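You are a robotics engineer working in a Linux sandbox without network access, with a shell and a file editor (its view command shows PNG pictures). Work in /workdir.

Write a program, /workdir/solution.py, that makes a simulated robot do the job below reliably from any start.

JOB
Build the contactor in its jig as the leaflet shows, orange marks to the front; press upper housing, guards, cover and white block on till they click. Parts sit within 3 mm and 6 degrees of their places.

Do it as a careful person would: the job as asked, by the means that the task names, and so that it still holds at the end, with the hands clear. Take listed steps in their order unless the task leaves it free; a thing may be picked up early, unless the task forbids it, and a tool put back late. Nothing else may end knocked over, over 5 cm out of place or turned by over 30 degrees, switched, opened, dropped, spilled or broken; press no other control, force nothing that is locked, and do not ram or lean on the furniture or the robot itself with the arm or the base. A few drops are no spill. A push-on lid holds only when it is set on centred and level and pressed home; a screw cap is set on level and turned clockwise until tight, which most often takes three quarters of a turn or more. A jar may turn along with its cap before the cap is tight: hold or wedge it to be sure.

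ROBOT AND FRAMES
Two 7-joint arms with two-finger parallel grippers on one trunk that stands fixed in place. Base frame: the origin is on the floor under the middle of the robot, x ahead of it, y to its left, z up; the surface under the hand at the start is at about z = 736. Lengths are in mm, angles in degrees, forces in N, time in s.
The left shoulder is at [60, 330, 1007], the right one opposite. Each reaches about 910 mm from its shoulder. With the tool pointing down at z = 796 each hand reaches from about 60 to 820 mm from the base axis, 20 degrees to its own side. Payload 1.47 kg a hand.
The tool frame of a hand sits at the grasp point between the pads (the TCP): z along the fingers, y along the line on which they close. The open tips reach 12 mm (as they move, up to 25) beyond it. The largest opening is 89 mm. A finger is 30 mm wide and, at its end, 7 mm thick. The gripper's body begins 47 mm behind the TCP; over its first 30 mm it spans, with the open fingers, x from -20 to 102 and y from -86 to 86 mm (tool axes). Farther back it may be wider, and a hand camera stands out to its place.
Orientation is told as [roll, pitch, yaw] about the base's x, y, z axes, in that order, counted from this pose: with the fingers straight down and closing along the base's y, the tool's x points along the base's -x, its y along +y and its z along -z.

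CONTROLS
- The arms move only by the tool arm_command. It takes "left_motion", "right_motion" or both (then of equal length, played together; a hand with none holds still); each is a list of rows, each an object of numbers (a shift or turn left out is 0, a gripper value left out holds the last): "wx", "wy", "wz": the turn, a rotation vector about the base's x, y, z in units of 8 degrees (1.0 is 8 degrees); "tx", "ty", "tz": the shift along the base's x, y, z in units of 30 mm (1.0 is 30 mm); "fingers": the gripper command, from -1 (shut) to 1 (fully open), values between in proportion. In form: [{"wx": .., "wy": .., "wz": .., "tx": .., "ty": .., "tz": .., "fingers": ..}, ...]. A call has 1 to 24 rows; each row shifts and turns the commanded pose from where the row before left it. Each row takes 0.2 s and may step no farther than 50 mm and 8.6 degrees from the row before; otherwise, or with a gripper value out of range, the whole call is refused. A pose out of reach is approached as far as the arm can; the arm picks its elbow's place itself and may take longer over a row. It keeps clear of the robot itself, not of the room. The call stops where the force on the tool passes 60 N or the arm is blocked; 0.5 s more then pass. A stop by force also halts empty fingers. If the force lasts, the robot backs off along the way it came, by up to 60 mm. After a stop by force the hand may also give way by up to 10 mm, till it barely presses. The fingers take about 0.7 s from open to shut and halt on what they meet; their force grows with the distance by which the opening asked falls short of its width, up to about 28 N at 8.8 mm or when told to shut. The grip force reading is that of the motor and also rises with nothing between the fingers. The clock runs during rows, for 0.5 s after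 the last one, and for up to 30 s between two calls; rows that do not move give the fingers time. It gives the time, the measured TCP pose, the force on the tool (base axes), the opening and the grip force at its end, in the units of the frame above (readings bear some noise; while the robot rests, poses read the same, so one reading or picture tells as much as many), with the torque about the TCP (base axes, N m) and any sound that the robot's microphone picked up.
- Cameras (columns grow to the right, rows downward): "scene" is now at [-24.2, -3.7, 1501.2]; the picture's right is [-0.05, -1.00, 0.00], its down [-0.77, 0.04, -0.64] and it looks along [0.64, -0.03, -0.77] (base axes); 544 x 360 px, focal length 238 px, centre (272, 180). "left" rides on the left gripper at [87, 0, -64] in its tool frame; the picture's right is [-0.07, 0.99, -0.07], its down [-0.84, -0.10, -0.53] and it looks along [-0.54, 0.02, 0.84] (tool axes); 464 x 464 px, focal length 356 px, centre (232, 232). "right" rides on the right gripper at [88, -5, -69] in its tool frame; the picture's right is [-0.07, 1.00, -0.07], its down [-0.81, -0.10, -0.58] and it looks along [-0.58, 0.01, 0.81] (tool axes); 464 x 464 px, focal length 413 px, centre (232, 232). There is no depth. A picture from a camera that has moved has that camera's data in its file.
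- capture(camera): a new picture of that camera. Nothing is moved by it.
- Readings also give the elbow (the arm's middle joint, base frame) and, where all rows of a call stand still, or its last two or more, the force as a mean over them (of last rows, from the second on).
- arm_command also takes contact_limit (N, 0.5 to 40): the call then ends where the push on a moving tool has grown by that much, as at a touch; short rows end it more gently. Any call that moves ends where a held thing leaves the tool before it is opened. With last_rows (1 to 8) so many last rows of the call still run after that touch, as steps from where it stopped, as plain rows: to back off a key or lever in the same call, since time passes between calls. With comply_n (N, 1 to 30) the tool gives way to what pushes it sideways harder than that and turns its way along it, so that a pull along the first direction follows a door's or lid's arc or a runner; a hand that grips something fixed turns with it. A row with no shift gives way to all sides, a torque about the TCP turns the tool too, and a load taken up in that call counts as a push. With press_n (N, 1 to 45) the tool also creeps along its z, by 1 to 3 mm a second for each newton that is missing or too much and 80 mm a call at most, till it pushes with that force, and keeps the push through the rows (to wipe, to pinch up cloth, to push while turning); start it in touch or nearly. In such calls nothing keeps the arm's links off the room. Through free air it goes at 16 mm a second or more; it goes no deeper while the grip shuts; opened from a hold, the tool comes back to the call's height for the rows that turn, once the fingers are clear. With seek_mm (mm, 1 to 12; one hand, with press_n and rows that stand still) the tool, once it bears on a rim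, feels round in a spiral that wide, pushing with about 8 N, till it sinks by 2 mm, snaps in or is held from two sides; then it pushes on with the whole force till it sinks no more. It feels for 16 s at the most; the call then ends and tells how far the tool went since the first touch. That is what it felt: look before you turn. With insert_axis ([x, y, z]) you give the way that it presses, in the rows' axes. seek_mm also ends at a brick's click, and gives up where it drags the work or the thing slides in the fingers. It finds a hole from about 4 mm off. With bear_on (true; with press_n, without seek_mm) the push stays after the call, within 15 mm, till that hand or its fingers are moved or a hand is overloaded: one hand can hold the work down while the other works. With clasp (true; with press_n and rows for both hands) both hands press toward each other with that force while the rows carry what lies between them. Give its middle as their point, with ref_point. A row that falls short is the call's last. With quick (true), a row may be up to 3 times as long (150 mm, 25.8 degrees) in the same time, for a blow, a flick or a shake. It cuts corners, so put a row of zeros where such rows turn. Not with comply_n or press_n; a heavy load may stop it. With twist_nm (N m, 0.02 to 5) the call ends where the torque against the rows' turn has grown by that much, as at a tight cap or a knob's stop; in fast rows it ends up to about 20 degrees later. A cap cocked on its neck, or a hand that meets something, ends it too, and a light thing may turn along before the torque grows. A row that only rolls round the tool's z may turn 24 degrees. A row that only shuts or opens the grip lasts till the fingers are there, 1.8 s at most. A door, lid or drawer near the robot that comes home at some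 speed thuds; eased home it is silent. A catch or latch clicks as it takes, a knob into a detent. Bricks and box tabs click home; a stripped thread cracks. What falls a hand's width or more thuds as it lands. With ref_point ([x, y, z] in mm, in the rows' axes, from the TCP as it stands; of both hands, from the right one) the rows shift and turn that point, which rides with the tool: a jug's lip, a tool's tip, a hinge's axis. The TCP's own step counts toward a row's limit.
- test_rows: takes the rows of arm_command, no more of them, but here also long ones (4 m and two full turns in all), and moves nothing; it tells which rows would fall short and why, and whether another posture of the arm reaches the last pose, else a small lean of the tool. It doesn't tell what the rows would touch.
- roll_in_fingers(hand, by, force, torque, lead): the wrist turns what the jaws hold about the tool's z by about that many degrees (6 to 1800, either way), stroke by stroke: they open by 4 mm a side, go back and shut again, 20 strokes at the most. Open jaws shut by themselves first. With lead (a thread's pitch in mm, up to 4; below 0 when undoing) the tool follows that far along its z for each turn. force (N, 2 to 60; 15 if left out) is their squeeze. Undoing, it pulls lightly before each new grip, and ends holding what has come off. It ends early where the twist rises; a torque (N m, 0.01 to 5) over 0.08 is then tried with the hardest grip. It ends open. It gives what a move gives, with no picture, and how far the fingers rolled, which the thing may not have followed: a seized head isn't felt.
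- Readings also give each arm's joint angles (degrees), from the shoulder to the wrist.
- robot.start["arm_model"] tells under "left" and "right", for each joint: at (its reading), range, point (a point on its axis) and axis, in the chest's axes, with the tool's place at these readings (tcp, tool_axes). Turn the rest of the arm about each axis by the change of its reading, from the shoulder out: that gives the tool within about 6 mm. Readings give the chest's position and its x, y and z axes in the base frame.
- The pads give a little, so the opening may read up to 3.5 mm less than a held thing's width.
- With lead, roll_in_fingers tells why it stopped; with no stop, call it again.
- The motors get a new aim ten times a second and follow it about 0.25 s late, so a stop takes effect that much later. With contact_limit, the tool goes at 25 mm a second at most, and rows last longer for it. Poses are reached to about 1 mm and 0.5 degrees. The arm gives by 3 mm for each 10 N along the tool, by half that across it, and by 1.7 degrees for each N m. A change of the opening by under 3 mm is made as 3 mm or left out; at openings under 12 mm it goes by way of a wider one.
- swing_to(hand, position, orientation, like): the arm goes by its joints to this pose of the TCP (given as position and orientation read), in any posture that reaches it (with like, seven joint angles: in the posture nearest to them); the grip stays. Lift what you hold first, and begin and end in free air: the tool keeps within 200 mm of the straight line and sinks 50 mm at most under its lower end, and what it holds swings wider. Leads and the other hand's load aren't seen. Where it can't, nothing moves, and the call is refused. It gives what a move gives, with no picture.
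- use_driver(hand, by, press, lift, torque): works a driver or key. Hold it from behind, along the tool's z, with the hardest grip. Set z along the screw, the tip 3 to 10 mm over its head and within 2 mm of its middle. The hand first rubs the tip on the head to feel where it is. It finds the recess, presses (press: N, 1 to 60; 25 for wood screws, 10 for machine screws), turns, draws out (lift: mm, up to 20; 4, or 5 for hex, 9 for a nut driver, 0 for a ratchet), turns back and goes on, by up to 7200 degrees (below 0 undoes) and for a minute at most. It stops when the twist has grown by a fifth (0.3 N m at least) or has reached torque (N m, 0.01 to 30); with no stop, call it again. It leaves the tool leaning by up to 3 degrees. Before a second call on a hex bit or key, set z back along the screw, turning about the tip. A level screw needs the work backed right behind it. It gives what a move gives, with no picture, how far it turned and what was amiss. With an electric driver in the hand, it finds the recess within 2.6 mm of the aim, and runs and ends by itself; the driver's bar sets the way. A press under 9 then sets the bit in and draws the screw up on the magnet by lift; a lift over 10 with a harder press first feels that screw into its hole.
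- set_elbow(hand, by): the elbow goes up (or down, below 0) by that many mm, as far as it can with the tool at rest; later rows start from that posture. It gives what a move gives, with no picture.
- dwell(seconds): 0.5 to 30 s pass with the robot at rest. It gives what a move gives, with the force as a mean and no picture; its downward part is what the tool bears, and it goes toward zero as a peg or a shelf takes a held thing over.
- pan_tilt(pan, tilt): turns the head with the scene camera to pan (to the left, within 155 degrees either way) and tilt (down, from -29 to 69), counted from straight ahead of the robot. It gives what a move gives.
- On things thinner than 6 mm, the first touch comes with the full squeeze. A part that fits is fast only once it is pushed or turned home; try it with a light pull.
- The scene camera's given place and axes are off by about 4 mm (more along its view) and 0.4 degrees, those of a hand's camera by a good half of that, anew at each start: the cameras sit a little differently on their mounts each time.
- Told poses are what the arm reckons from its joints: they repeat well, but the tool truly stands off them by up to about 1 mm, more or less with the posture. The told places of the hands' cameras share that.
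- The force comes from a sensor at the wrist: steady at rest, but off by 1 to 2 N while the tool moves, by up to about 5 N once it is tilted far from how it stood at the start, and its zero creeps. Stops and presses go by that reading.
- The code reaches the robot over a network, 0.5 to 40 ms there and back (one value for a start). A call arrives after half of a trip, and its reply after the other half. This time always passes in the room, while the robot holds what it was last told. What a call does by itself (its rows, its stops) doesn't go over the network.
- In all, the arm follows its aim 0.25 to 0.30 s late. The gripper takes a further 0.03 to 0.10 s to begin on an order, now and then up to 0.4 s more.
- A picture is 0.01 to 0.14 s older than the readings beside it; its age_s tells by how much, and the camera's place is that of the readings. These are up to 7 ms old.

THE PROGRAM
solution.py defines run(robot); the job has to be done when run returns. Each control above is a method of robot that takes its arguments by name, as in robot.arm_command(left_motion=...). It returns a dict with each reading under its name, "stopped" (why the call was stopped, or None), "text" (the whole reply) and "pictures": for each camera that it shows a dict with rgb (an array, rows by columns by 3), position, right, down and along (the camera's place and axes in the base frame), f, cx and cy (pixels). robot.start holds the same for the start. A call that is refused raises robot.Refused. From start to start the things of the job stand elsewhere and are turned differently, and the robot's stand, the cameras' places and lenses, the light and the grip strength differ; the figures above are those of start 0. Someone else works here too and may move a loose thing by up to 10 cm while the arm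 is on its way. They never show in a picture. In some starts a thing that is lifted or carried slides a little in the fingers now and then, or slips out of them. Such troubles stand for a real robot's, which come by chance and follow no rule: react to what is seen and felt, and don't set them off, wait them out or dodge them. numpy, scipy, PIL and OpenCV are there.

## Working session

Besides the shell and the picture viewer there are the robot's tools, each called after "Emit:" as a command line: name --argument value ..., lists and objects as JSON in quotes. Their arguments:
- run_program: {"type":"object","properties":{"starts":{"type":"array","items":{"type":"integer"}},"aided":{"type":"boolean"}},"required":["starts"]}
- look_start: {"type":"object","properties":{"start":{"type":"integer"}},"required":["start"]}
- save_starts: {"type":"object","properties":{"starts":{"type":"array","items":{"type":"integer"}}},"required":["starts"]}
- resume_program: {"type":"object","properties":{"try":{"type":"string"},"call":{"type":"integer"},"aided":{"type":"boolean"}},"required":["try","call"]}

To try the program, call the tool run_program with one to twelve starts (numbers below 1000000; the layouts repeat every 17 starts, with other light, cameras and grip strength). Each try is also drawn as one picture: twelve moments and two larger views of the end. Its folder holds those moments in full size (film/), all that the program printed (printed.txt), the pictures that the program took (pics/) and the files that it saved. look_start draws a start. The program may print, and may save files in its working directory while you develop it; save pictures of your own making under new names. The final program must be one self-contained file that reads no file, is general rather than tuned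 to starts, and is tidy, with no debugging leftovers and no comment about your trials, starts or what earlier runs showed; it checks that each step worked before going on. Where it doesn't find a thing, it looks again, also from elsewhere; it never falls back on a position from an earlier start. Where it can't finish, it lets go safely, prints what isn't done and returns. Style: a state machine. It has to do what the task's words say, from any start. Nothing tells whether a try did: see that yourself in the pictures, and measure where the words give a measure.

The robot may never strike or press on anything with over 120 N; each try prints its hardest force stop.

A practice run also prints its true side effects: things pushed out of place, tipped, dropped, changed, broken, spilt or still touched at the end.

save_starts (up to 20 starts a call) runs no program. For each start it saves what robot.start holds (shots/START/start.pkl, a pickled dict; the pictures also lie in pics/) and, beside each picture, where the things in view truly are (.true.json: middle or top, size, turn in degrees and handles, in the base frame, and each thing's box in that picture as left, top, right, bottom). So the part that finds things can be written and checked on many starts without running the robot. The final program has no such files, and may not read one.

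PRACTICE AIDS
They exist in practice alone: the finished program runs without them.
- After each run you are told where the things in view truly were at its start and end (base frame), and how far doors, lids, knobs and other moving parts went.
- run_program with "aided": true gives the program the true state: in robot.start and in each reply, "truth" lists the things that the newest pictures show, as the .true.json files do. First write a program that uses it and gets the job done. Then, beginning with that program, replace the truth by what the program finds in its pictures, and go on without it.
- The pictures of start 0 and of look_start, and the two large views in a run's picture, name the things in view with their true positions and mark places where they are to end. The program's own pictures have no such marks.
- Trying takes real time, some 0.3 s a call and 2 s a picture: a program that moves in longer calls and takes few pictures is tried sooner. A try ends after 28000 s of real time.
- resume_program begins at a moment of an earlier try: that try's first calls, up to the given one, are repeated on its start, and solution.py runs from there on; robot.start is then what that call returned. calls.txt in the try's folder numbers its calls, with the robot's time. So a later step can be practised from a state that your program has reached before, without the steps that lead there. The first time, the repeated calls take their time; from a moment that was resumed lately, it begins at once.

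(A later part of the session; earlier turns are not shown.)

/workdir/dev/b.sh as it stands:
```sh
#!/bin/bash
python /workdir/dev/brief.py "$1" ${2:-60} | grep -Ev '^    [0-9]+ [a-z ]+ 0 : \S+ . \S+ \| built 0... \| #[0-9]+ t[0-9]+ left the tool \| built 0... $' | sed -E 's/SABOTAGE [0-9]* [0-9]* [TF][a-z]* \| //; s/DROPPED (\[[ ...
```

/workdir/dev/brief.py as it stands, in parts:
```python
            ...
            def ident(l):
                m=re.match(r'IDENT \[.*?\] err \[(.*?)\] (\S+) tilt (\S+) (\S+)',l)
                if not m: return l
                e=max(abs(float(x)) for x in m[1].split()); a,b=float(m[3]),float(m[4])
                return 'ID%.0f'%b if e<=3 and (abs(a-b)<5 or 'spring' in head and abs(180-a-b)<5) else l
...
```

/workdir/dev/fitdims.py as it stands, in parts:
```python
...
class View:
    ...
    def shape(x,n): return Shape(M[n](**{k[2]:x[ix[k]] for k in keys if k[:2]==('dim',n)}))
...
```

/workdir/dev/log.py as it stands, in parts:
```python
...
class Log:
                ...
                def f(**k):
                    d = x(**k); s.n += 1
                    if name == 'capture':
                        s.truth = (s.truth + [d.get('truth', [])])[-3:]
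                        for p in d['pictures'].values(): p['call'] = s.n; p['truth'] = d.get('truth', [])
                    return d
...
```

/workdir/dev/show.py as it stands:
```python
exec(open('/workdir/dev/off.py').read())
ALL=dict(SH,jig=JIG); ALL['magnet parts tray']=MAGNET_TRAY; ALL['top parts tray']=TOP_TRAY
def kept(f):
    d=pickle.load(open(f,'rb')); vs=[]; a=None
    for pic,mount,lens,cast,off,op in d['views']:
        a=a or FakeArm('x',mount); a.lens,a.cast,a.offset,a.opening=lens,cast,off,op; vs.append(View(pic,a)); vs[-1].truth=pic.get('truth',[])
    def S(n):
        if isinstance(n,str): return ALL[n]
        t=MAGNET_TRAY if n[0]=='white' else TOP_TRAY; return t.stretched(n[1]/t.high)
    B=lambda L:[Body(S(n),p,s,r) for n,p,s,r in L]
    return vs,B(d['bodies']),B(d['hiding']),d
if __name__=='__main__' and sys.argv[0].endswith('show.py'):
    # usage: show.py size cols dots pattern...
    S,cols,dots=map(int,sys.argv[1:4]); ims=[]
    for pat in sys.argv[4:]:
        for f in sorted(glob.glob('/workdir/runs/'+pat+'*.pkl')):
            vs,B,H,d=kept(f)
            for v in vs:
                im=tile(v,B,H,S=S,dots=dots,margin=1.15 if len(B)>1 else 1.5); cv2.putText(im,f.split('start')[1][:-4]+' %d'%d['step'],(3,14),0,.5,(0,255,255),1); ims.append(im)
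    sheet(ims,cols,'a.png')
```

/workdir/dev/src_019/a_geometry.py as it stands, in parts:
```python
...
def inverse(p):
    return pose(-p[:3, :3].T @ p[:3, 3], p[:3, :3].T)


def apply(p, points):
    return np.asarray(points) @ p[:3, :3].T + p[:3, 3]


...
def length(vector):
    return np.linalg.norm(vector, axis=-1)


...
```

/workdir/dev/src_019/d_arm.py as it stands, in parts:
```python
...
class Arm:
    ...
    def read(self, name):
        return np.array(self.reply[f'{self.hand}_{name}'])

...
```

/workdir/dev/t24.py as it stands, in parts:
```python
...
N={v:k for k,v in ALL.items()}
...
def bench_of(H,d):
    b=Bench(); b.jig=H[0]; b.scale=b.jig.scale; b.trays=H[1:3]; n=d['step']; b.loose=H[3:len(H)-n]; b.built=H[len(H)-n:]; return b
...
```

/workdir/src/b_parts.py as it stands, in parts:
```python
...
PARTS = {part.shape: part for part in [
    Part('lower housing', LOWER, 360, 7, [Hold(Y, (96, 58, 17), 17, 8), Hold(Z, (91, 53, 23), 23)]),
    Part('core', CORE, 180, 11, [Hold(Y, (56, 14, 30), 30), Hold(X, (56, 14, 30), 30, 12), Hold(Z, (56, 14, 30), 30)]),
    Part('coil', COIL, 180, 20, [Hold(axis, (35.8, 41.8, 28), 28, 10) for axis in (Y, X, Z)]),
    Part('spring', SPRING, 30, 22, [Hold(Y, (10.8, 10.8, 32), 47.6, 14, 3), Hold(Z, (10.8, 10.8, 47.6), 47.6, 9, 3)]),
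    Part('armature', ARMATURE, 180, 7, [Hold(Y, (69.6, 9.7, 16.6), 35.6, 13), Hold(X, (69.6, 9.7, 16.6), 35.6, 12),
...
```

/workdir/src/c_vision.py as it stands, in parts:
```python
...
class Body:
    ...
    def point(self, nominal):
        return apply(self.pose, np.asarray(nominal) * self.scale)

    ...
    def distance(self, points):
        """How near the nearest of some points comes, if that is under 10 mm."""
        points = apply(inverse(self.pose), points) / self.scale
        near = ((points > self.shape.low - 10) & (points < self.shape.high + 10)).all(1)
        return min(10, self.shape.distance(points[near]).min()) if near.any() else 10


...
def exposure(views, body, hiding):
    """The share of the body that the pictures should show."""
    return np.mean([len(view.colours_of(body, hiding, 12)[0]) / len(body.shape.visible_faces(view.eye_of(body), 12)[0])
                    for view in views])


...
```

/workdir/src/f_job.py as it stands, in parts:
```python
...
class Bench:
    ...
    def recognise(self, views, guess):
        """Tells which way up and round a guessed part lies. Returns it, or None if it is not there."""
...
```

Emit:
run_program --starts '[167,168,169,170,171,172,173,174]' --aided true

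```text
start 167: the program ran to its end; ended at 834 s after 371 calls; force stops 0; side effects: none; picture: runs/020_start167/film.png
truly, at the start (base frame, mm): lower housing middle [639.0, 360.0, 748.0], turned -101.0 degrees; laminated core middle [509.0, 353.0, 751.0], turned -147.0 degrees; contactor coil middle [554.0, 316.0, 750.0], turned 158.0 degrees; return spring middle [539.0, 281.0, 759.0], turned 34.0 degrees; return spring middle [551.0, 204.0, 759.0], turned -126.0 degrees; armature middle [662.0, 236.0, 755.0], turned 3.0 degrees; contact bridge middle [529.0, -157.0, 743.0], turned -53.0 degrees; contact bridge middle [538.0, -192.0, 743.0], turned 21.0 degrees; contact bridge middle [535.0, -233.0, 743.0], turned 80.0 degrees; upper housing middle [660.0, -219.0, 763.0], turned 74.0 degrees; terminal guard middle [505.0, -320.0, 748.0], turned -115.0 degrees; terminal guard middle [556.0, -318.0, 748.0], turned 101.0 degrees; arc cover middle [613.0, -327.0, 755.0], turned -116.0 degrees; auxiliary block middle [583.0, -197.0, 748.0], turned -39.0 degrees; top parts tray middle [572.0, -267.0, 738.0], turned -110.0 degrees; magnet parts tray middle [595.0, 305.0, 740.0], turned -76.0 degrees
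truly, at the end (base frame, mm): lower housing middle [632.0, 1.0, 754.0], turned -86.0 degrees; laminated core middle [632.0, 1.0, 760.0], turned -86.0 degrees; contactor coil middle [632.0, 1.0, 769.0], turned -86.0 degrees; return spring middle [629.0, 36.0, 769.0], turned -118.0 degrees; return spring middle [635.0, -34.0, 769.0], turned -94.0 degrees; armature middle [632.0, 1.0, 797.0], turned 94.0 degrees; contact bridge middle [529.0, -157.0, 743.0], turned -53.0 degrees; contact bridge middle [374.0, -57.0, 736.0], turned -156.0 degrees; upper housing middle [632.0, 1.0, 784.0], turned -86.0 degrees; terminal guard middle [505.0, -320.0, 748.0], turned -115.0 degrees; terminal guard middle [556.0, -318.0, 748.0], turned 101.0 degrees; arc cover middle [613.0, -327.0, 755.0], turned -116.0 degrees; auxiliary block middle [583.0, -197.0, 748.0], turned -39.0 degrees
The job cannot go on: the contact bridge cannot be gripped where it lies
Not built in: contact bridge, contact bridge, contact bridge, guard, guard, cover, white block

start 168: the program ran to its end; ended at 1529 s after 723 calls; force stops 0; side effects: none; picture: runs/020_start168/film.png
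truly, at the start (base frame, mm): lower housing middle [579.0, -292.0, 763.0], turned 131.0 degrees; laminated core middle [487.0, -310.0, 765.0], turned 53.0 degrees; contactor coil middle [522.0, -357.0, 764.0], turned -86.0 degrees; return spring middle [541.0, -427.0, 774.0], turned -157.0 degrees; return spring middle [570.0, -445.0, 774.0], turned 102.0 degrees; armature middle [644.0, -375.0, 769.0], turned -151.0 degrees; contact bridge middle [652.0, 296.0, 757.0], turned -38.0 degrees; contact bridge middle [613.0, 273.0, 757.0], turned -175.0 degrees; contact bridge middle [579.0, 261.0, 757.0], turned -124.0 degrees; upper housing middle [678.0, 166.0, 777.0], turned -156.0 degrees; terminal guard middle [526.0, 214.0, 762.0], turned 165.0 degrees; terminal guard middle [531.0, 154.0, 762.0], turned 31.0 degrees; arc cover middle [570.0, 116.0, 769.0], turned 41.0 degrees; auxiliary block middle [629.0, 210.0, 762.0], turned 12.0 degrees; magnet parts tray middle [564.0, -358.0, 755.0], turned -61.0 degrees; top parts tray middle [600.0, 183.0, 752.0], turned -150.0 degrees
truly, at the end (base frame, mm): lower housing middle [621.0, -102.0, 769.0], turned -100.0 degrees; upper housing middle [621.0, -102.0, 799.0], turned -100.0 degrees; terminal guard middle [598.0, -98.0, 830.0], turned -100.0 degrees; terminal guard middle [644.0, -106.0, 830.0], turned -100.0 degrees; arc cover middle [621.0, -102.0, 837.0], turned 80.0 degrees; auxiliary block middle [621.0, -102.0, 863.0], turned -100.0 degrees; magnet parts tray middle [564.0, -358.0, 755.0], turned -61.0 degrees

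start 169: the program ran to its end; ended at 1109 s after 548 calls; force stops 0; side effects: none; picture: runs/020_start169/film.png
truly, at the start (base frame, mm): lower housing middle [562.0, -234.0, 759.0], turned 105.0 degrees; laminated core middle [487.0, -162.0, 761.0], turned 146.0 degrees; contactor coil middle [454.0, -254.0, 760.0], turned 105.0 degrees; return spring middle [417.0, -267.0, 770.0], turned -58.0 degrees; return spring middle [419.0, -350.0, 770.0], turned -157.0 degrees; armature middle [524.0, -340.0, 765.0], turned -58.0 degrees; contact bridge middle [543.0, 418.0, 753.0], turned 162.0 degrees; contact bridge middle [531.0, 369.0, 753.0], turned -58.0 degrees; contact bridge middle [501.0, 338.0, 753.0], turned -126.0 degrees; upper housing middle [652.0, 326.0, 773.0], turned 48.0 degrees; terminal guard middle [462.0, 271.0, 758.0], turned -120.0 degrees; terminal guard middle [533.0, 269.0, 758.0], turned 77.0 degrees; arc cover middle [589.0, 222.0, 765.0], turned -90.0 degrees; auxiliary block middle [575.0, 351.0, 758.0], turned -168.0 degrees; magnet parts tray middle [506.0, -265.0, 750.0], turned -106.0 degrees; top parts tray middle [579.0, 298.0, 747.0], turned -118.0 degrees
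truly, at the end (base frame, mm): lower housing middle [550.0, -24.0, 765.0], turned -93.0 degrees; upper housing middle [550.0, -24.0, 796.0], turned -93.0 degrees; terminal guard middle [575.0, -25.0, 829.0], turned -93.0 degrees; terminal guard middle [526.0, -23.0, 829.0], turned 87.0 degrees; arc cover middle [550.0, -24.0, 836.0], turned 87.0 degrees; auxiliary block middle [550.0, -24.0, 863.0], turned -93.0 degrees

start 170: the program ran to its end; ended at 1228 s after 623 calls; force stops 0; side effects: none; picture: runs/020_start170/film.png
truly, at the start (base frame, mm): lower housing middle [660.0, 318.0, 752.0], turned 77.0 degrees; laminated core middle [559.0, 378.0, 754.0], turned 132.0 degrees; contactor coil middle [574.0, 312.0, 753.0], turned -26.0 degrees; return spring middle [531.0, 275.0, 763.0], turned -123.0 degrees; return spring middle [545.0, 233.0, 763.0], turned -85.0 degrees; armature middle [675.0, 203.0, 758.0], turned -68.0 degrees; contact bridge middle [523.0, -205.0, 746.0], turned 86.0 degrees; contact bridge middle [541.0, -247.0, 746.0], turned 39.0 degrees; contact bridge middle [559.0, -300.0, 746.0], turned -117.0 degrees; upper housing middle [667.0, -189.0, 766.0], turned 109.0 degrees; terminal guard middle [604.0, -370.0, 750.0], turned 153.0 degrees; terminal guard middle [644.0, -321.0, 750.0], turned -2.0 degrees; arc cover middle [700.0, -285.0, 758.0], turned 161.0 degrees; auxiliary block middle [572.0, -223.0, 751.0], turned 123.0 degrees; magnet parts tray middle [615.0, 286.0, 743.0], turned -101.0 degrees; top parts tray middle [631.0, -259.0, 740.0], turned -63.0 degrees
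truly, at the end (base frame, mm): lower housing middle [638.0, 12.0, 757.0], turned -81.0 degrees; armature middle [638.0, 13.0, 801.0], turned -81.0 degrees; contact bridge middle [642.0, -10.0, 816.0], turned 99.0 degrees; contact bridge middle [634.0, 36.0, 816.0], turned 99.0 degrees; contact bridge middle [638.0, 12.0, 816.0], turned 99.0 degrees; upper housing middle [638.0, 12.0, 788.0], turned -81.0 degrees; terminal guard middle [661.0, 16.0, 820.0], turned -80.0 degrees; terminal guard middle [615.0, 8.0, 820.0], turned -81.0 degrees; arc cover middle [638.0, 12.0, 827.0], turned 99.0 degrees; auxiliary block middle [638.0, 12.0, 854.0], turned -81.0 degrees

start 171: the program ran to its end; ended at 951 s after 414 calls; force stops 0; side effects: none; picture: runs/020_start171/film.png
truly, at the start (base frame, mm): lower housing middle [635.0, 379.0, 752.0], turned 96.0 degrees; laminated core middle [523.0, 442.0, 755.0], turned 0.0 degrees; contactor coil middle [534.0, 383.0, 754.0], turned 175.0 degrees; return spring middle [502.0, 318.0, 764.0], turned -106.0 degrees; return spring middle [518.0, 262.0, 764.0], turned 46.0 degrees; armature middle [630.0, 296.0, 759.0], turned 21.0 degrees; contact bridge middle [526.0, -61.0, 746.0], turned 156.0 degrees; contact bridge middle [555.0, -81.0, 746.0], turned -60.0 degrees; contact bridge middle [555.0, -122.0, 746.0], turned 23.0 degrees; upper housing middle [686.0, -38.0, 767.0], turned 111.0 degrees; terminal guard middle [607.0, -214.0, 751.0], turned 53.0 degrees; terminal guard middle [655.0, -183.0, 751.0], turned -112.0 degrees; arc cover middle [715.0, -155.0, 759.0], turned 101.0 degrees; auxiliary block middle [604.0, -99.0, 752.0], turned -25.0 degrees; top parts tray middle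 [639.0, -124.0, 741.0], turned -72.0 degrees; magnet parts tray middle [579.0, 350.0, 744.0], turned -97.0 degrees
truly, at the end (base frame, mm): lower housing middle [624.0, 112.0, 758.0], turned -85.0 degrees; contactor coil middle [625.0, 111.0, 774.0], turned -85.0 degrees; contact bridge middle [526.0, -61.0, 746.0], turned 156.0 degrees; contact bridge middle [555.0, -81.0, 746.0], turned -60.0 degrees; contact bridge middle [555.0, -122.0, 746.0], turned 23.0 degrees; upper housing middle [636.0, 83.0, 808.0], turned -86.0 degrees; terminal guard middle [607.0, -214.0, 751.0], turned 53.0 degrees; terminal guard middle [655.0, -183.0, 751.0], turned -112.0 degrees; arc cover middle [715.0, -155.0, 759.0], turned 101.0 degrees; auxiliary block middle [604.0, -99.0, 752.0], turned -25.0 degrees; magnet parts tray middle [579.0, 350.0, 744.0], turned -97.0 degrees
The job cannot go on: the spring is nowhere to be seen
Not built in: core, coil, spring, spring, armature, upper housing, contact bridge, contact bridge, contact bridge, guard, guard, cover, white block

start 172: the program ran to its end; ended at 1307 s after 626 calls; force stops 0; side effects: none; picture: runs/020_start172/film.png
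truly, at the start (base frame, mm): lower housing middle [653.0, -327.0, 756.0], turned -95.0 degrees; laminated core middle [504.0, -342.0, 759.0], turned 62.0 degrees; contactor coil middle [540.0, -365.0, 758.0], turned 164.0 degrees; return spring middle [524.0, -462.0, 767.0], turned -36.0 degrees; return spring middle [561.0, -466.0, 767.0], turned -83.0 degrees; armature middle [674.0, -441.0, 763.0], turned 99.0 degrees; contact bridge middle [506.0, 203.0, 751.0], turned -57.0 degrees; contact bridge middle [496.0, 148.0, 751.0], turned -96.0 degrees; contact bridge middle [496.0, 111.0, 751.0], turned 86.0 degrees; upper housing middle [636.0, 148.0, 770.0], turned 109.0 degrees; terminal guard middle [516.0, 12.0, 755.0], turned 31.0 degrees; terminal guard middle [572.0, 39.0, 755.0], turned 89.0 degrees; arc cover middle [639.0, 17.0, 763.0], turned -90.0 degrees; auxiliary block middle [567.0, 128.0, 756.0], turned -163.0 degrees; magnet parts tray middle [592.0, -396.0, 748.0], turned -85.0 degrees; top parts tray middle [583.0, 95.0, 745.0], turned -90.0 degrees
truly, at the end (base frame, mm): lower housing middle [621.0, -162.0, 762.0], turned -94.0 degrees; upper housing middle [621.0, -162.0, 793.0], turned -94.0 degrees; terminal guard middle [598.0, -160.0, 824.0], turned -94.0 degrees; terminal guard middle [645.0, -163.0, 824.0], turned 86.0 degrees; arc cover middle [621.0, -162.0, 832.0], turned 86.0 degrees; auxiliary block middle [621.0, -162.0, 858.0], turned 86.0 degrees; magnet parts tray middle [591.0, -396.0, 748.0], turned -85.0 degrees

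start 173: the program ran to its end; ended at 1053 s after 502 calls; force stops 0; side effects: none; picture: runs/020_start173/film.png
truly, at the start (base frame, mm): lower housing middle [599.0, -321.0, 757.0], turned -65.0 degrees; laminated core middle [698.0, -345.0, 759.0], turned 168.0 degrees; contactor coil middle [695.0, -270.0, 758.0], turned -19.0 degrees; return spring middle [715.0, -238.0, 768.0], turned 93.0 degrees; return spring middle [716.0, -171.0, 768.0], turned -143.0 degrees; armature middle [571.0, -227.0, 764.0], turned -159.0 degrees; upper housing middle [629.0, 128.0, 771.0], turned -79.0 degrees; terminal guard middle [682.0, 308.0, 756.0], turned 56.0 degrees; terminal guard middle [641.0, 260.0, 756.0], turned -66.0 degrees; arc cover middle [575.0, 234.0, 763.0], turned -57.0 degrees; auxiliary block middle [693.0, 152.0, 757.0], turned -108.0 degrees; magnet parts tray middle [650.0, -274.0, 749.0], turned 96.0 degrees
truly, at the end (base frame, mm): lower housing middle [639.0, -38.0, 763.0], turned -98.0 degrees; armature middle [639.0, -38.0, 806.0], turned -98.0 degrees; contact bridge middle [652.0, -26.0, 828.0], turned 77.0 degrees; contact bridge middle [640.0, -38.0, 822.0], turned -98.0 degrees; contact bridge middle [642.0, -15.0, 822.0], turned 82.0 degrees; upper housing middle [639.0, -38.0, 794.0], turned -98.0 degrees; terminal guard middle [682.0, 308.0, 756.0], turned 56.0 degrees; terminal guard middle [641.0, 260.0, 756.0], turned -66.0 degrees; arc cover middle [575.0, 234.0, 763.0], turned -57.0 degrees; auxiliary block middle [693.0, 152.0, 757.0], turned -108.0 degrees
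The job cannot go on: the contact bridge is nowhere to be seen
Not built in: contact bridge, guard, guard, cover, white block

start 174: the program ran to its end; ended at 1072 s after 547 calls; force stops 0; side effects: none; picture: runs/020_start174/film.png
truly, at the start (base frame, mm): lower housing middle [663.0, 314.0, 750.0], turned -99.0 degrees; laminated core middle [553.0, 334.0, 753.0], turned 115.0 degrees; contactor coil middle [576.0, 252.0, 752.0], turned 56.0 degrees; return spring middle [576.0, 205.0, 762.0], turned -69.0 degrees; return spring middle [586.0, 181.0, 762.0], turned 159.0 degrees; armature middle [698.0, 192.0, 757.0], turned -88.0 degrees; contact bridge middle [548.0, -139.0, 745.0], turned 175.0 degrees; contact bridge middle [548.0, -200.0, 745.0], turned 135.0 degrees; contact bridge middle [584.0, -251.0, 745.0], turned 77.0 degrees; upper housing middle [681.0, -143.0, 765.0], turned 111.0 degrees; terminal guard middle [619.0, -316.0, 749.0], turned -10.0 degrees; terminal guard middle [638.0, -289.0, 749.0], turned -10.0 degrees; arc cover middle [732.0, -258.0, 757.0], turned -48.0 degrees; auxiliary block middle [614.0, -154.0, 750.0], turned -79.0 degrees; magnet parts tray middle [630.0, 261.0, 742.0], turned -85.0 degrees; top parts tray middle [646.0, -224.0, 739.0], turned -71.0 degrees
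truly, at the end (base frame, mm): lower housing middle [643.0, 13.0, 756.0], turned -81.0 degrees; laminated core middle [644.0, 12.0, 763.0], turned 98.0 degrees; contactor coil middle [643.0, 13.0, 772.0], turned 98.0 degrees; return spring middle [637.0, 49.0, 772.0], turned -105.0 degrees; return spring middle [649.0, -23.0, 772.0], turned 164.0 degrees; armature middle [643.0, 13.0, 800.0], turned -82.0 degrees; contact bridge middle [646.0, -10.0, 816.0], turned 98.0 degrees; contact bridge middle [644.0, 13.0, 816.0], turned 100.0 degrees; upper housing middle [643.0, 13.0, 787.0], turned -81.0 degrees; terminal guard middle [620.0, 9.0, 819.0], turned 99.0 degrees; arc cover middle [643.0, 13.0, 827.0], turned 99.0 degrees; auxiliary block middle [643.0, 13.0, 853.0], turned 100.0 degrees
```

```bash
cd /workdir && for s in 167 171 173; do dev/b.sh "020_start$s" 60 700 | tail -n 6; done
```

```text
## 020_start167 cpu 190.42 STUCK the contact bridge cannot be gripped where it lies snaps 1
    0 lower housing 0 : 0.0 l y0>0|D|g0.58|g0.80|ID0|0.0 l y0>0|built 0.80 
    1 core 0 : 0.0 l y0>0|D|g0.57|ID0|built 0.71 
    4 spring 0 : 0.0 l y0>0|D|g0.07|g0.53|g0.08|g0.55|g0.31|g0.01|g0.55|ID90|42 r z0>60 S90|hover 0.20|42 r z0>60 S90|hover 0.20|down|g0.76|ID90|8 l y65>25|built 0.69 
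    6 upper housing 0 : 0.0 r y0>0|align 0.14|SLID 1 [0 0 7] [0 0 0]|built 0.76|built 0.77 
    7 contact bridge 0 : 2 r y0>0|D|g0.10|g0.45|IDENT [529, -157, 743] err [105. 152 63] 45 tilt 46 0|STUCK the contact bridge cannot be gripped where it lies 
## 020_start171 cpu 215.82 STUCK the spring is nowhere to be seen snaps 0
    0 lower housing 0 : 0.0 l y0>0|SLID 1 [-1 1 7] [3 1 0]|built 0.81 
    1 core 0 : 0.1 l y0>0|built 0.71|g0.70|ID0|g0.00|g0.26|g0.13|g0.32|g0.32|g0.00|g0.33|g0.22|g0.37|g0.04|g0.26|g0.07|g0.27|g0.00|g0.45|g0.19|g0.46|g0.00|g0.46|g0.29|g0.62|g0.06|g0.19|g0.09|g0.25|g0.00|g0.24|g0.17|g0.33|g0.00|g0.12|g0.07|g0.12|g0.00|g0.23|#397 t908 out of reach|#400 t918 out of reach|g0.15|g0.39|#406 t929 out of reach|#409 t940 out of reach|STUCK the spring is nowhere to be seen 
    2 coil 0 : 0.0 l y0>0|SLID 1 [-1 0 3] [0 0 0]|built 0.80 
    3 spring 0 : 0.1 l y0>0|#112 t225 left the tool|D|g0.01|g0.86|ID90|0.1 l y0>0|built 0.77 
    6 upper housing 0 : 1 r y10>10|D|GONE built [625, 111, 803] err [0 2 2] 0 tilt 0.39 0|GONE built [628, 75, 774] err [-1 1 0] -7 tilt 0.87 180|GONE built [621, 148, 774] err [1 2 1] -6 tilt 1 0|GONE built [625, 111, 774] err [1 1 2] 0 tilt 0.31 0|GONE built [624, 112, 765] err [1 0 2] 0 tilt 0.78 0|g0.07|g0.13|g0.11|g0.24|g0.40|ID40 
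## 020_start173 cpu 180.06 STUCK the contact bridge is nowhere to be seen snaps 1
    0 lower housing 0 : 0.0 r y0>0|D|g0.79|ID4|0.2 r y4>0|built 0.81 
    2 coil 0 : 5 r y10>10|D|g0.07|g0.38|ID16|0.8 r y16>0|built 0.78 
    4 spring 0 : 0.1 r y0>0|D|g0.01|g0.52|g0.06|g0.51|ID90|11 r y35>55|built 0.66 
    6 upper housing 0 : 0.0 l y0>0|built 0.83|built 0.81|#306 t616 left the tool|built 0.82|built 0.82 
    9 contact bridge 0 : 6 l y10>10|hover 0.00|close -0|g0.00|g0.49|ID0|4 l y0>0|D|g0.00|g0.29|g0.00|g0.00|g0.00|g0.09|g0.09|g0.28|#441 t916 out of reach|#444 t927 out of reach|#446 t928 out of reach|#447 t929 out of reach|#447 t929 out of reach|#448 t930 out of reach|#450 t933 out of reach|#450 t933 out of reach|#451 t934 out of reach|#452 t935 out of reach|#452 t935 out of reach|#453 t936 out of reach|#455 t936 out of reach|#455 t936 out of reach|g0.00|g0.00|g0.10|g0.00|g0.15|g0.12|g0.25|g0.00|g0.00|g0.15|g0.14|g0.25|STUCK the contact bridge is nowhere to be seen 
```

```bash
cd /workdir && awk '/===== 9/{p=1} p' runs/020_start173/log.txt | awk '/SABOTAGE/{p=1} p' | grep -v '^    # ' | cut -c1-150 | head -n 64; ls runs/020_start173/*{find,ident}.pkl | sort | tail -n 14 | sed 's/.*\///' | tr '\n' ' '; ls runs/020_start167/*ident.pkl | tail -n 1;  ls runs/020_start171/*ident.pkl | head -3
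```

```text
SABOTAGE 9 26 False
DROPPED [647.9 -34.1 860.5] 14.10
    #404 t810 l 6 [647.4 -37.  932.2] F [-0.3  0.2  0.8] w 14.10 j [ 38  50 -14  49  11  79 110] 
===== 9 contact bridge 2
    #405 t812 l 4 [660.1  26.2 987.9] F [-0.3  0.2  0.5] w 88.90 j [ 34  44 -14  51  10  84 101] 
    #407 t816 l 18 [653.3 -56.9 993.3] F [-0.4  0.3  0.6] w 88.90 j [30 44  6 51 -5 74 -7] 
    #409 t820 l 18 [589.1 -45.9 987.1] F [-0.5  0.4  0.6] w 88.90 j [  21   40   26   59  -16   83 -119] 
  guess 0.00 contact bridge [640.0, -38.0, 822.0] err [  7.9   3.9 -69.7] 0.34 tilt 0.41 0
  guess 0.29 contact bridge [652.0, -26.0, 828.0] err [-1.2 -1.  -9.4] 19.69 tilt 26.16 142
    #411 t839 l 4 [620.9 -30.1 939.6] F [-0.4  0.3  0.5] w 88.90 j [  21   39   22   71  -24   69 -116] 
    #413 t843 l 18 [646.6 -38.  943.1] F [-0.3  0.3  0.4] w 88.90 j [31 50  4 48 -5 80 -6] 
    #415 t847 l 18 [663.    0.4 939.3] F [-0.5  0.2  0.6] w 88.90 j [ 30  47 -10  55  17  77  99] 
  flips 0.34/9/53 0.14/-10/57
    #417 t855 l 22 [ 441.5  628.3 1017.3] F [-0.3  0.1  0.6] w 88.90 j [  -7    1  -31  107    1   71 -126] 
    #418 t857 l 0 ('swing', 38) [ 441.6  628.1 1017.4] F [-0.3  0.   0.6] w 88.90 j [  -7    1  -31  107    1   71 -126] 
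    #419 t860 r 13 [ 583.1 -196.2  961.5] F [-0.2 -0.3 -0.2] w 88.90 j [   4   14   12  101   -3   66 -119] 
    #421 t864 r 17 [ 737.2 -254.5  965.5] F [-0.5 -0.4 -0.2] w 88.90 j [ 10  45  -6  53   4  80 -11] 
    #423 t868 r 17 [ 615.8 -368.6  961.3] F [-0.3 -0.2  0. ] w 88.90 j [ 20  19 -28  96  10  67  94] 
  guess 0.00 contact bridge [640.0, -38.0, 822.0] err [  7.9   3.9 -69.7] 0.34 tilt 0.41 0
    #425 t874 r 24 [ 441.1 -628.8 1016.3] F [ 0.1 -0.2 -0.1] w 88.90 j [  -7    2  -31  107    1   72 -126] 
    #426 t876 r 0 ('swing', 38) [ 442.3 -628.7 1016.4] F [-0.1  0.  -0.2] w 88.90 j [  -7    2  -31  107    1   72 -126] 
    #427 t879 l 13 [609.2 174.9 974.2] F [-0.6  0.3  0.6] w 88.90 j [  18   19   -2   91    1   70 -126] 
    #429 t883 l 17 [711.2 178.5 974. ] F [-0.6  0.1  0.7] w 88.90 j [ 22  46 -19  50  14  86 -14] 
    #431 t887 l 17 [657.1 265.4 974.2] F [-0.5  0.3  0.7] w 88.90 j [ 38  32 -44  81  22  76  91] 
  guess 0.00 contact bridge [640.0, -38.0, 822.0] err [  7.9   3.9 -69.7] 0.34 tilt 0.41 0
    #433 t890 l 8 [741.9  50.  976.3] F [-0.6  0.2  1. ] w 88.90 j [ 38  51 -34  50  30  71  94] 
    #435 t894 l 18 [740.3 -33.7 992.6] F [-0.3  0.5  0.7] w 88.90 j [ 36  50 -18  48  15  61 -14] 
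    #437 t898 l 18 [685.9 -31.4 974.8] F [-0.4  0.2  0.5] w 88.90 j [  29   48    3   49   -3   72 -126] 
  guess 0.00 contact bridge [640.0, -38.0, 822.0] err [  7.9   3.9 -69.7] 0.34 tilt 0.41 0
  guess 0.09 contact bridge [652.0, -26.0, 828.0] err [ 242.  -123.3  -78.6] 66.30 tilt 180.00 142
  guess 0.09 contact bridge [652.0, -26.0, 828.0] err [ 238.2 -117.5  -78.7] 51.93 tilt 0.00 142
  guess 0.28 contact bridge [652.0, -26.0, 828.0] err [ 235.5 -117.   -72.2] -89.16 tilt 49.25 142
    #439 t912 l 9 [ 796.9 -112.   834.6] F [-0.5  0.3  0.7] w 88.90 j [  36   72  -10   47  -10   18 -112] 
    #441 t916 l 24 [ 832.8 -124.9  881.9] F [-0.6  0.3  0.6] w 88.90 j [ 34  87 -15  22  16  12 -10]  left hand out of reach, approached as far as the
    #442 t921 l 19 [ 545.1  330.2 1017.7] F [-0.4  0.3  0.6] w 88.90 j [   0    2    0  107    0   72 -125] 
    #443 t922 l 0 ('swing', 0) [ 544.9  330.2 1017.1] F [-0.2  0.4  0.8] w 88.90 j [   0    2    0  107    0   72 -125] 
    #444 t927 l 24 [ 831.8 -125.2  871.7] F [-0.7  0.4  0.7] w 88.90 j [32 87 -9 23  4 10 -4]  left hand out of reach, approached as far as the arm ca
    #446 t928 l 24 [ 830.7 -124.6  876.1] F [-0.6  0.4  0.4] w 88.90 j [ 33  90 -15  25   0  -6   6]  left hand out of reach, approached as far as the
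    #447 t929 l 24 [ 829.9 -124.5  878.5] F [-0.8  0.2  0.7] w 88.90 j [ 33  91 -16  24   1  -8   6]  left hand out of reach, approached as far as the
    #447 t929 l 0 ('swing', 0) [ 829.9 -124.5  878.5] F [-0.8  0.2  0.7] w 88.90 j [ 33  91 -16  24   1  -8   6]  left hand out of reach, approached a
    #448 t930 l 24 [ 829.  -123.4  877.4] F [-0.6  0.3  0.6] w 88.90 j [ 33  90 -18  26   2 -10   7]  left hand out of reach, approached as far as the
  flips 0.14/3/0 0.05/-25/1
    #450 t933 l 24 [ 827.1 -123.3  878.2] F [-0.6 -0.2  0.3] w 88.90 j [ 34  92 -24  26   1 -12  14]  left hand out of reach, approached as far as the
    #450 t933 l 0 ('swing', 0) [ 827.1 -123.3  878.2] F [-0.6 -0.2  0.3] w 88.90 j [ 34  92 -24  26   1 -12  14]  left hand out of reach, approached a
    #451 t934 l 24 [ 825.8 -123.3  878.6] F [-0.6  0.2  0.6] w 88.90 j [ 34  92 -29  26   1 -14  20]  left hand out of reach, approached as far as the
    #452 t935 l 24 [ 824.3 -122.6  878.5] F [-0.6  0.1  0.8] w 88.90 j [ 34  94 -39  24   1 -15  29]  left hand out of reach, approached as far as the
    #452 t935 l 0 ('swing', 0) [ 824.3 -122.6  878.5] F [-0.6  0.1  0.8] w 88.90 j [ 34  94 -39  24   1 -15  29]  left hand out of reach, approached a
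    #453 t936 l 24 [ 823.1 -121.9  878. ] F [-0.5  0.4  0.6] w 88.90 j [ 35  96 -54  23   1 -15  44]  left hand out of reach, approached as far as the
    #455 t936 l 24 [ 822.4 -121.8  878.8] F [-0.7  0.3  0.8] w 88.90 j [ 36  97 -68  24   3 -17  57]  left hand out of reach, approached as far as the
    #455 t936 l 0 ('swing', 0) [ 822.4 -121.8  878.8] F [-0.7  0.3  0.8] w 88.90 j [ 36  97 -68  24   3 -17  57]  left hand out of reach, approached a
    #456 t940 l 12 [763.5 147.7 995.1] F [-0.4  0.2  0.7] w 88.90 j [ -2  52  39  46 -32  76   2] 
    #458 t944 l 18 [744.5 229.3 984.8] F [-0.3  0.2  0.6] w 88.90 j [ -2  48  22  48 -16  82 111] 
  guess 0.00 contact bridge [640.0, -38.0, 822.0] err [  7.9   3.9 -69.7] 0.34 tilt 0.41 0
    #460 t947 l 7 [539.1 223.7 987.4] F [-0.3  0.1  0.6] w 88.90 j [-16   4  29 110  -2  67 105] 
    #462 t951 l 17 [581.7 130.6 987.9] F [-0.3  0.4  0.5] w 88.90 j [-15  21  43  92 -15  73   2] 
    #464 t955 l 17 [479.  141.6 987.4] F [-0.3  0.3  0.6] w 88.90 j [ -36   -5   58  117    5   66 -129] 
  guess 0.00 contact bridge [640.0, -38.0, 822.0] err [  7.9   3.9 -69.7] 0.34 tilt 0.41 0
  guess 0.10 contact bridge [642.0, -15.0, 822.0] err [-42.2   0.8 -66.2] -86.58 tilt 90.00 0
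    #466 t958 l 7 [358.2 -31.7 988.1] F [-0.3  0.3  0.5] w 88.90 j [ -29   -4   78  114    4   67 -128] 
    #468 t962 l 11 [ 545.8  330.4 1016.3] F [-0.4  0.2  0.5] w 88.90 j [ -45    2   46  107   -2   72 -124] 
    #469 t963 l 0 ('swing', 0) [ 545.   329.9 1016.7] F [-0.2  0.2  0.3] w 88.90 j [ -23    2   23  107   -1   72 -125] 
    #470 t966 l 12 [446.1 -85.8 988. ] F [-0.4  0.2  0.5] w 88.90 j [ 16  22  38  90 -14  73   1] 
    #472 t970 l 17 [449.4  16.  987.9] F [-0.4  0.1  0.4] w 88.90 j [ 17   6  23 107  -2  68 105] 
  guess 0.00 contact bridge [640.0, -38.0, 822.0] err [  7.9   3.9 -69.7] 0.34 tilt 0.41 0
k061_ident.pkl k064_find.pkl k065_ident.pkl k066_find.pkl k067_find.pkl k068_find.pkl k069_ident.pkl k070_find.pkl k071_find.pkl k072_find.pkl k073_ident.pkl k074_find.pkl k075_find.pkl k076_ident.pkl runs/020_start167/k059_ident.pkl
runs/020_start171/k020_ident.pkl
runs/020_start171/k036_ident.pkl
runs/020_start171/k037_ident.pkl
```

```bash
cd /workdir && python dev/show.py 300 6 1 020_start173/k065 020_start167/k059 020_start171/k036 020_start173/k069; sed -n '/def identify/,/---- states/p' src/f_job.py
```

```text
    def identify(self, guess):
        """Looks at a guess from close by and from all sides. Returns the part as it lies, if it is there."""
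        views = self.look_round(guess.middle, 215, lean=-10)
        LOG.keep('ident', views, [guess], self.bench.things, built=len(self.bench.built))  #dev
        return self.bench.recognise(views, guess)

    # ---- states
```

View /workdir/view/a.png

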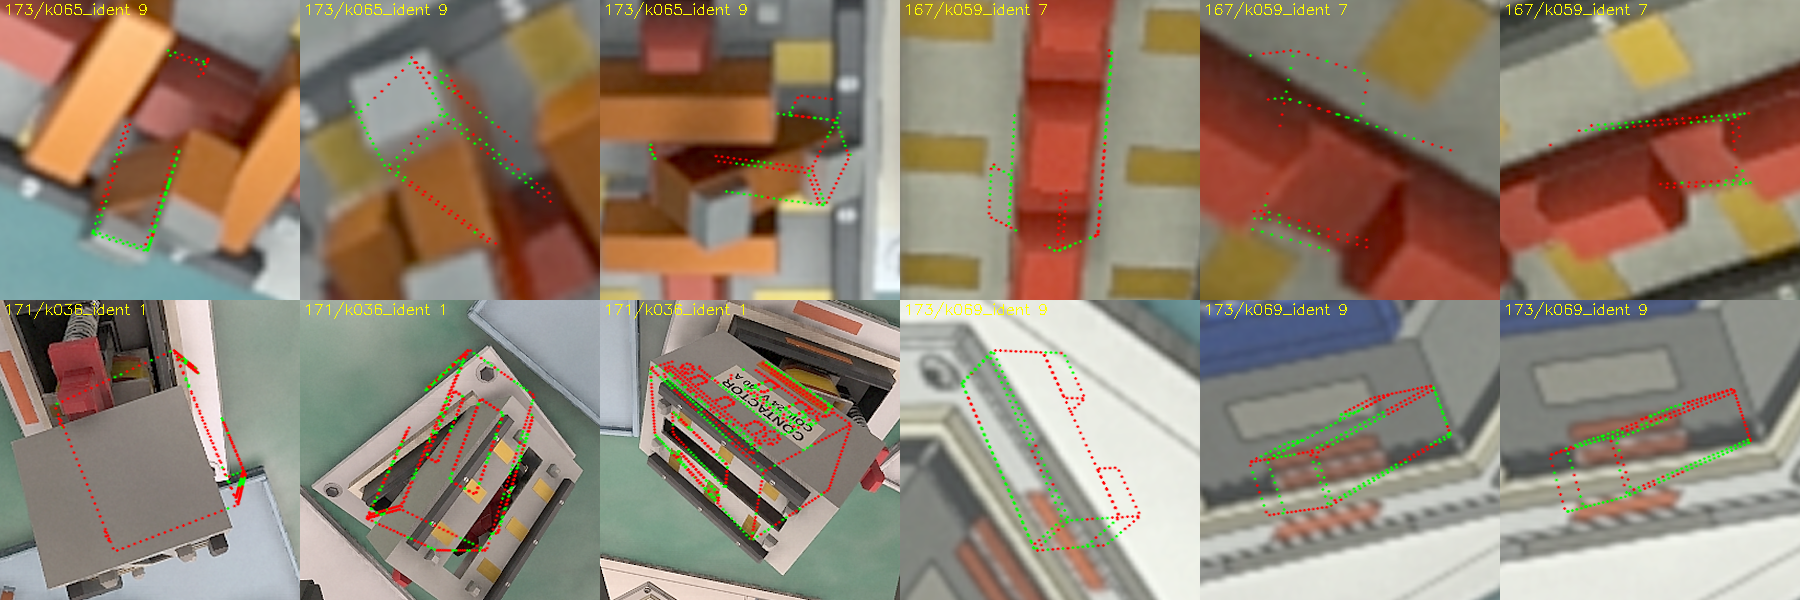

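```bash
cd /workdir && cat > dev/t42.py <<'EOF'
# share of a recognised body inside other things, and its exposure
exec(open('/workdir/dev/t24.py').read())
def one(f):
    vs,(g,),H,d=kept(f); b=bench_of(H,d)
    if length((g.middle-b.jig.middle)[:2])>110: return None
    r=b.recognise(vs,g)
    if not r: return None
    e=min([length(r.middle-x['centre']) for v in vs for x in v.truth if x['name']==N[r.shape]],default=99)
    P=r.point(r.shape.points)
    D=np.min([t.shape.distance(apply(inverse(t.pose),P)/t.scale) for t in b.things],0)
    return '%s %s e%.0f in%.2f d%.1f x%.2f'%(f.split('start')[1][:-10],PARTS[g.shape].name[:5],e,(D<-0.5).mean(),D.min(),exposure(vs,r,b.things))
from multiprocessing import Pool
print(*[x for x in Pool(2).map(one,sorted(glob.glob('runs/02[0]_start*/k*ident.pkl')),1) if x],sep=' | ')
EOF
timeout 570 python dev/t42.py
```

```text
167/k009 lower e1 in0.01 d-0.8 x1.00 | 167/k017 core e2 in0.00 d0.3 x0.90 | 167/k034 sprin e2 in0.00 d12.0 x1.00 | 167/k059 conta e195 in0.41 d-4.6 x0.48 | 168/k076 cover e2 in0.00 d0.7 x0.87 | 168/k097 white e174 in0.05 d-2.2 x0.67 | 168/k100 white e175 in0.06 d-2.6 x0.67 | 169/k009 lower e1 in0.00 d-0.0 x1.00 | 169/k017 core e1 in0.00 d0.0 x0.92 | 170/k020 sprin e1 in0.00 d-0.1 x0.87 | 170/k028 sprin e1 in0.02 d-0.6 x1.00 | 170/k049 conta e1 in0.00 d0.0 x0.99 | 171/k037 upper e1 in0.00 d-0.2 x1.00 | 171/k039 armat e2 in0.00 d-0.3 x0.20 | 172/k008 lower e2 in0.00 d-0.9 x1.00 | 173/k008 lower e2 in0.00 d0.0 x1.00 | 173/k020 coil e4 in0.05 d-1.5 x0.97 | 173/k033 sprin e1 in0.00 d-0.3 x1.00 | 174/k016 coil e1 in0.00 d11.1 x1.00 | 174/k018 core e2 in0.09 d-2.0 x0.32 | 174/k030 sprin e0 in0.00 d0.0 x1.00
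```

```bash
cd /workdir && dev/b.sh "020_start168" 60 900 | tail -n 5; for s in 169 170 172 174; do dev/b.sh "020_start$s" 60 300 | tail -n 6; done; grep -n flips runs/020_start168/log.txt | tail -n 8;  python dev/show.py 300 6 1 020_start168/k097 020_start168/k100
```

```text
    8 contact bridge 0 : 3 l y5>5|D|g0.00|g0.63|ID90|3 l y5>5|hover 0.00|close -0|g0.00|g0.55|ID0|4 l y5>5|built 0.67 
    9 contact bridge 0 : 32 r y35>45 S10|SLID 1 [1 0 2] [0 14 0]|set down [0 0 -5]|g0.32|ID0|4 l y10>10|built 0.63 
    10 guard 0 : 0.0 l X0>0|D|g0.00|g0.78|ID90|0.0 l X0>0|built 0.82|built 0.78 
    12 cover 0 : 3 l X5>5|D|g0.59|ID0|built 0.76|#489 t939 left the tool|built 0.77 
    13 white block 0 : 1 l y10>10|D|g0.01|g0.71|ID90|34 r X0>0 S90|SLID 1 [-2 0 4.] [0 -5 0]|down|g0.75|ID90|8 l X55>35|#566 t1115 left the tool thud|D|g0.00|g0.23|g0.20|g0.38|g0.00|g0.34|g0.32|g0.37|g0.44|IDENT [838, -113, 759] err [-172 25. 14] 89 tilt 99 180|37 r X9>0 S90|close 0.18|g0.56|IDENT [838, -113, 759] err [-173 26 10] 89 tilt 100 180|37 r X10>0 S90|close 0.18|g0.60|g0.78|ID180|46 r y35>55 S90|down|g0.64|ID90|5 r y35>55|built 0.76|built 0.75 
## 020_start169 cpu 203.18 snaps 5
    0 lower housing 0 : 0.0 r y0>0|D|g0.56|g0.76|ID0|0.0 r y0>0|built 0.77 
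    1 core 0 : 0.0 r y0>0|D|g0.60|ID0|built 0.69 
    3 spring 0 : 0.2 r y0>0|D|g0.05|g0.62|ID90|0.2 r y0>0|built 0.81 
    4 spring 0 : 36 l z0>0 S90|close 0.48|36 l z0>0 S90|hover 0.13|close 0.49|36 l z0>0 S90|hover 0.17|down|g0.81|IDENT [485, -227, 751] err [-2 0 -1] 3 tilt 85 90|9 r y31>55|built 0.71 
    8 contact bridge 0 : 2 l y0>0|D|g0.00|g0.66|ID0|2 l y0>0|built 0.73 
    4 spring 0 : 0.3 l y0>0|D|g0.48|g0.26|g0.04|g0.48|g0.64|ID0|0.3 l y0>0|built 0.73 
    8 contact bridge 0 : 3 r y0>0|D|g0.61|IDENT [639, 12, 818] err [0 1 0] 0 tilt 27 33|5 l y30>0|built 0.69 
    9 contact bridge 0 : 5 r y0>0|D|g0.01|g0.51|ID90|17 r y55>25 S10|down|g0.62|ID0|2 r y0>0|built 0.71 
    10 guard 0 : 0.0 r X0>0|D|g0.00|g0.76|ID90|0.0 r X0>0|built 0.82|built 0.82 
    11 guard 0 : 23 r X20>60 S10|g0.73|ID90|28 l X15>65 S10|down|g0.82|ID0|0.0 l X0>0|built 0.81 
    12 cover 0 : 1 r y0>0|#545 t1072 left the tool thud|D|g-0|g0.69|ID0|1 r y0>0|built 0.79|#585 t1164 left the tool|built 0.78 
## 020_start172 cpu 203.84 snaps 5
    0 lower housing 0 : 0.0 r y0>0|D|g0.47|ID0|0.0 r y0>0|built 0.79 
    5 armature 0 : 0.0 r y0>0|D|g0.00|g0.71|ID90|13 r X25>65|SLID 1 [0 0 2] [0 -1. 1]|built 0.75 
    9 contact bridge 0 : 7 r y0>0|hover 0.00|close 0.00|g0.00|g0.67|ID0|9 r y0>0|built 0.75 
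    10 guard 0 : 0.8 r X0>0|D|g0.00|g0.79|ID90|0.3 r X0>0|built 0.83|built 0.82 
    11 guard 0 : 16 r X35>55 S0|down|g0.84|ID0|1 r X0>0|D|g0.00|g0.79|ID90|38 r X5>5 S90|down|g0.69|ID90|14 r X65>25|built 0.77|built 0.83 
    1 core 0 : 0.0 l y0>0|built 0.72|g0.41|ID0|11 l X6>5|hover 0.22|align 0.26|built 0.68 
    2 coil 0 : 0.0 l y0>0|D|GONE built [644, 12, 763] err [0 0 0] 0 tilt 0.42 0|g0.10|g0.11|g0.09|g0.16|g0.70|ID0|0.0 l y0>0|built 0.82 
    3 spring 0 : 0.0 l y0>0|D|g0.72|ID0|0.0 l y0>0|built 0.63 
    8 contact bridge 0 : 2 r y0>0|D|g0.00|g0.60|ID0|1 r y0>0|built 0.75 
    10 guard 0 : 0.0 r X0>0|D|g0.00|g0.86|IDENT [528. -63 746.] 33 tilt 180|0.0 r X0>0|built 0.83|built 0.82 
    11 guard 0 : 39 r y55>35 S90|down|g0.74|ID90|10 r y55>35|built 0.81 
762:  flips 0.38/20/-7 0.14/-49/2 0.22/-23/-1 0.12/-108/1
767:  flips 0.16/-53/-3 0.10/-107/-0 0.30/-13/-4 0.04/-105/-0
772:  flips 0.28/-7/-10 0.13/-38/-7 0.34/5/-10 0.14/-96/-5
777:  flips 0.43/77/3 0.08/-47/2 0.30/16/-0 0.11/-107/6
793:  flips 0.47/87/-5 0.14/-12/-6 0.30/14/-4 0.14/-98/1
809:  flips 0.46/50/-8 0.12/-40/2 0.27/0/-0 0.09/-118/3
814:  flips 0.83/306/-0 0.27/40/-4 0.23/-43/-4 0.24/4/-5
849:  flips 0.63/241/-0 0.12/-112/-3 0.30/3/-1 0.20/-77/-3
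```

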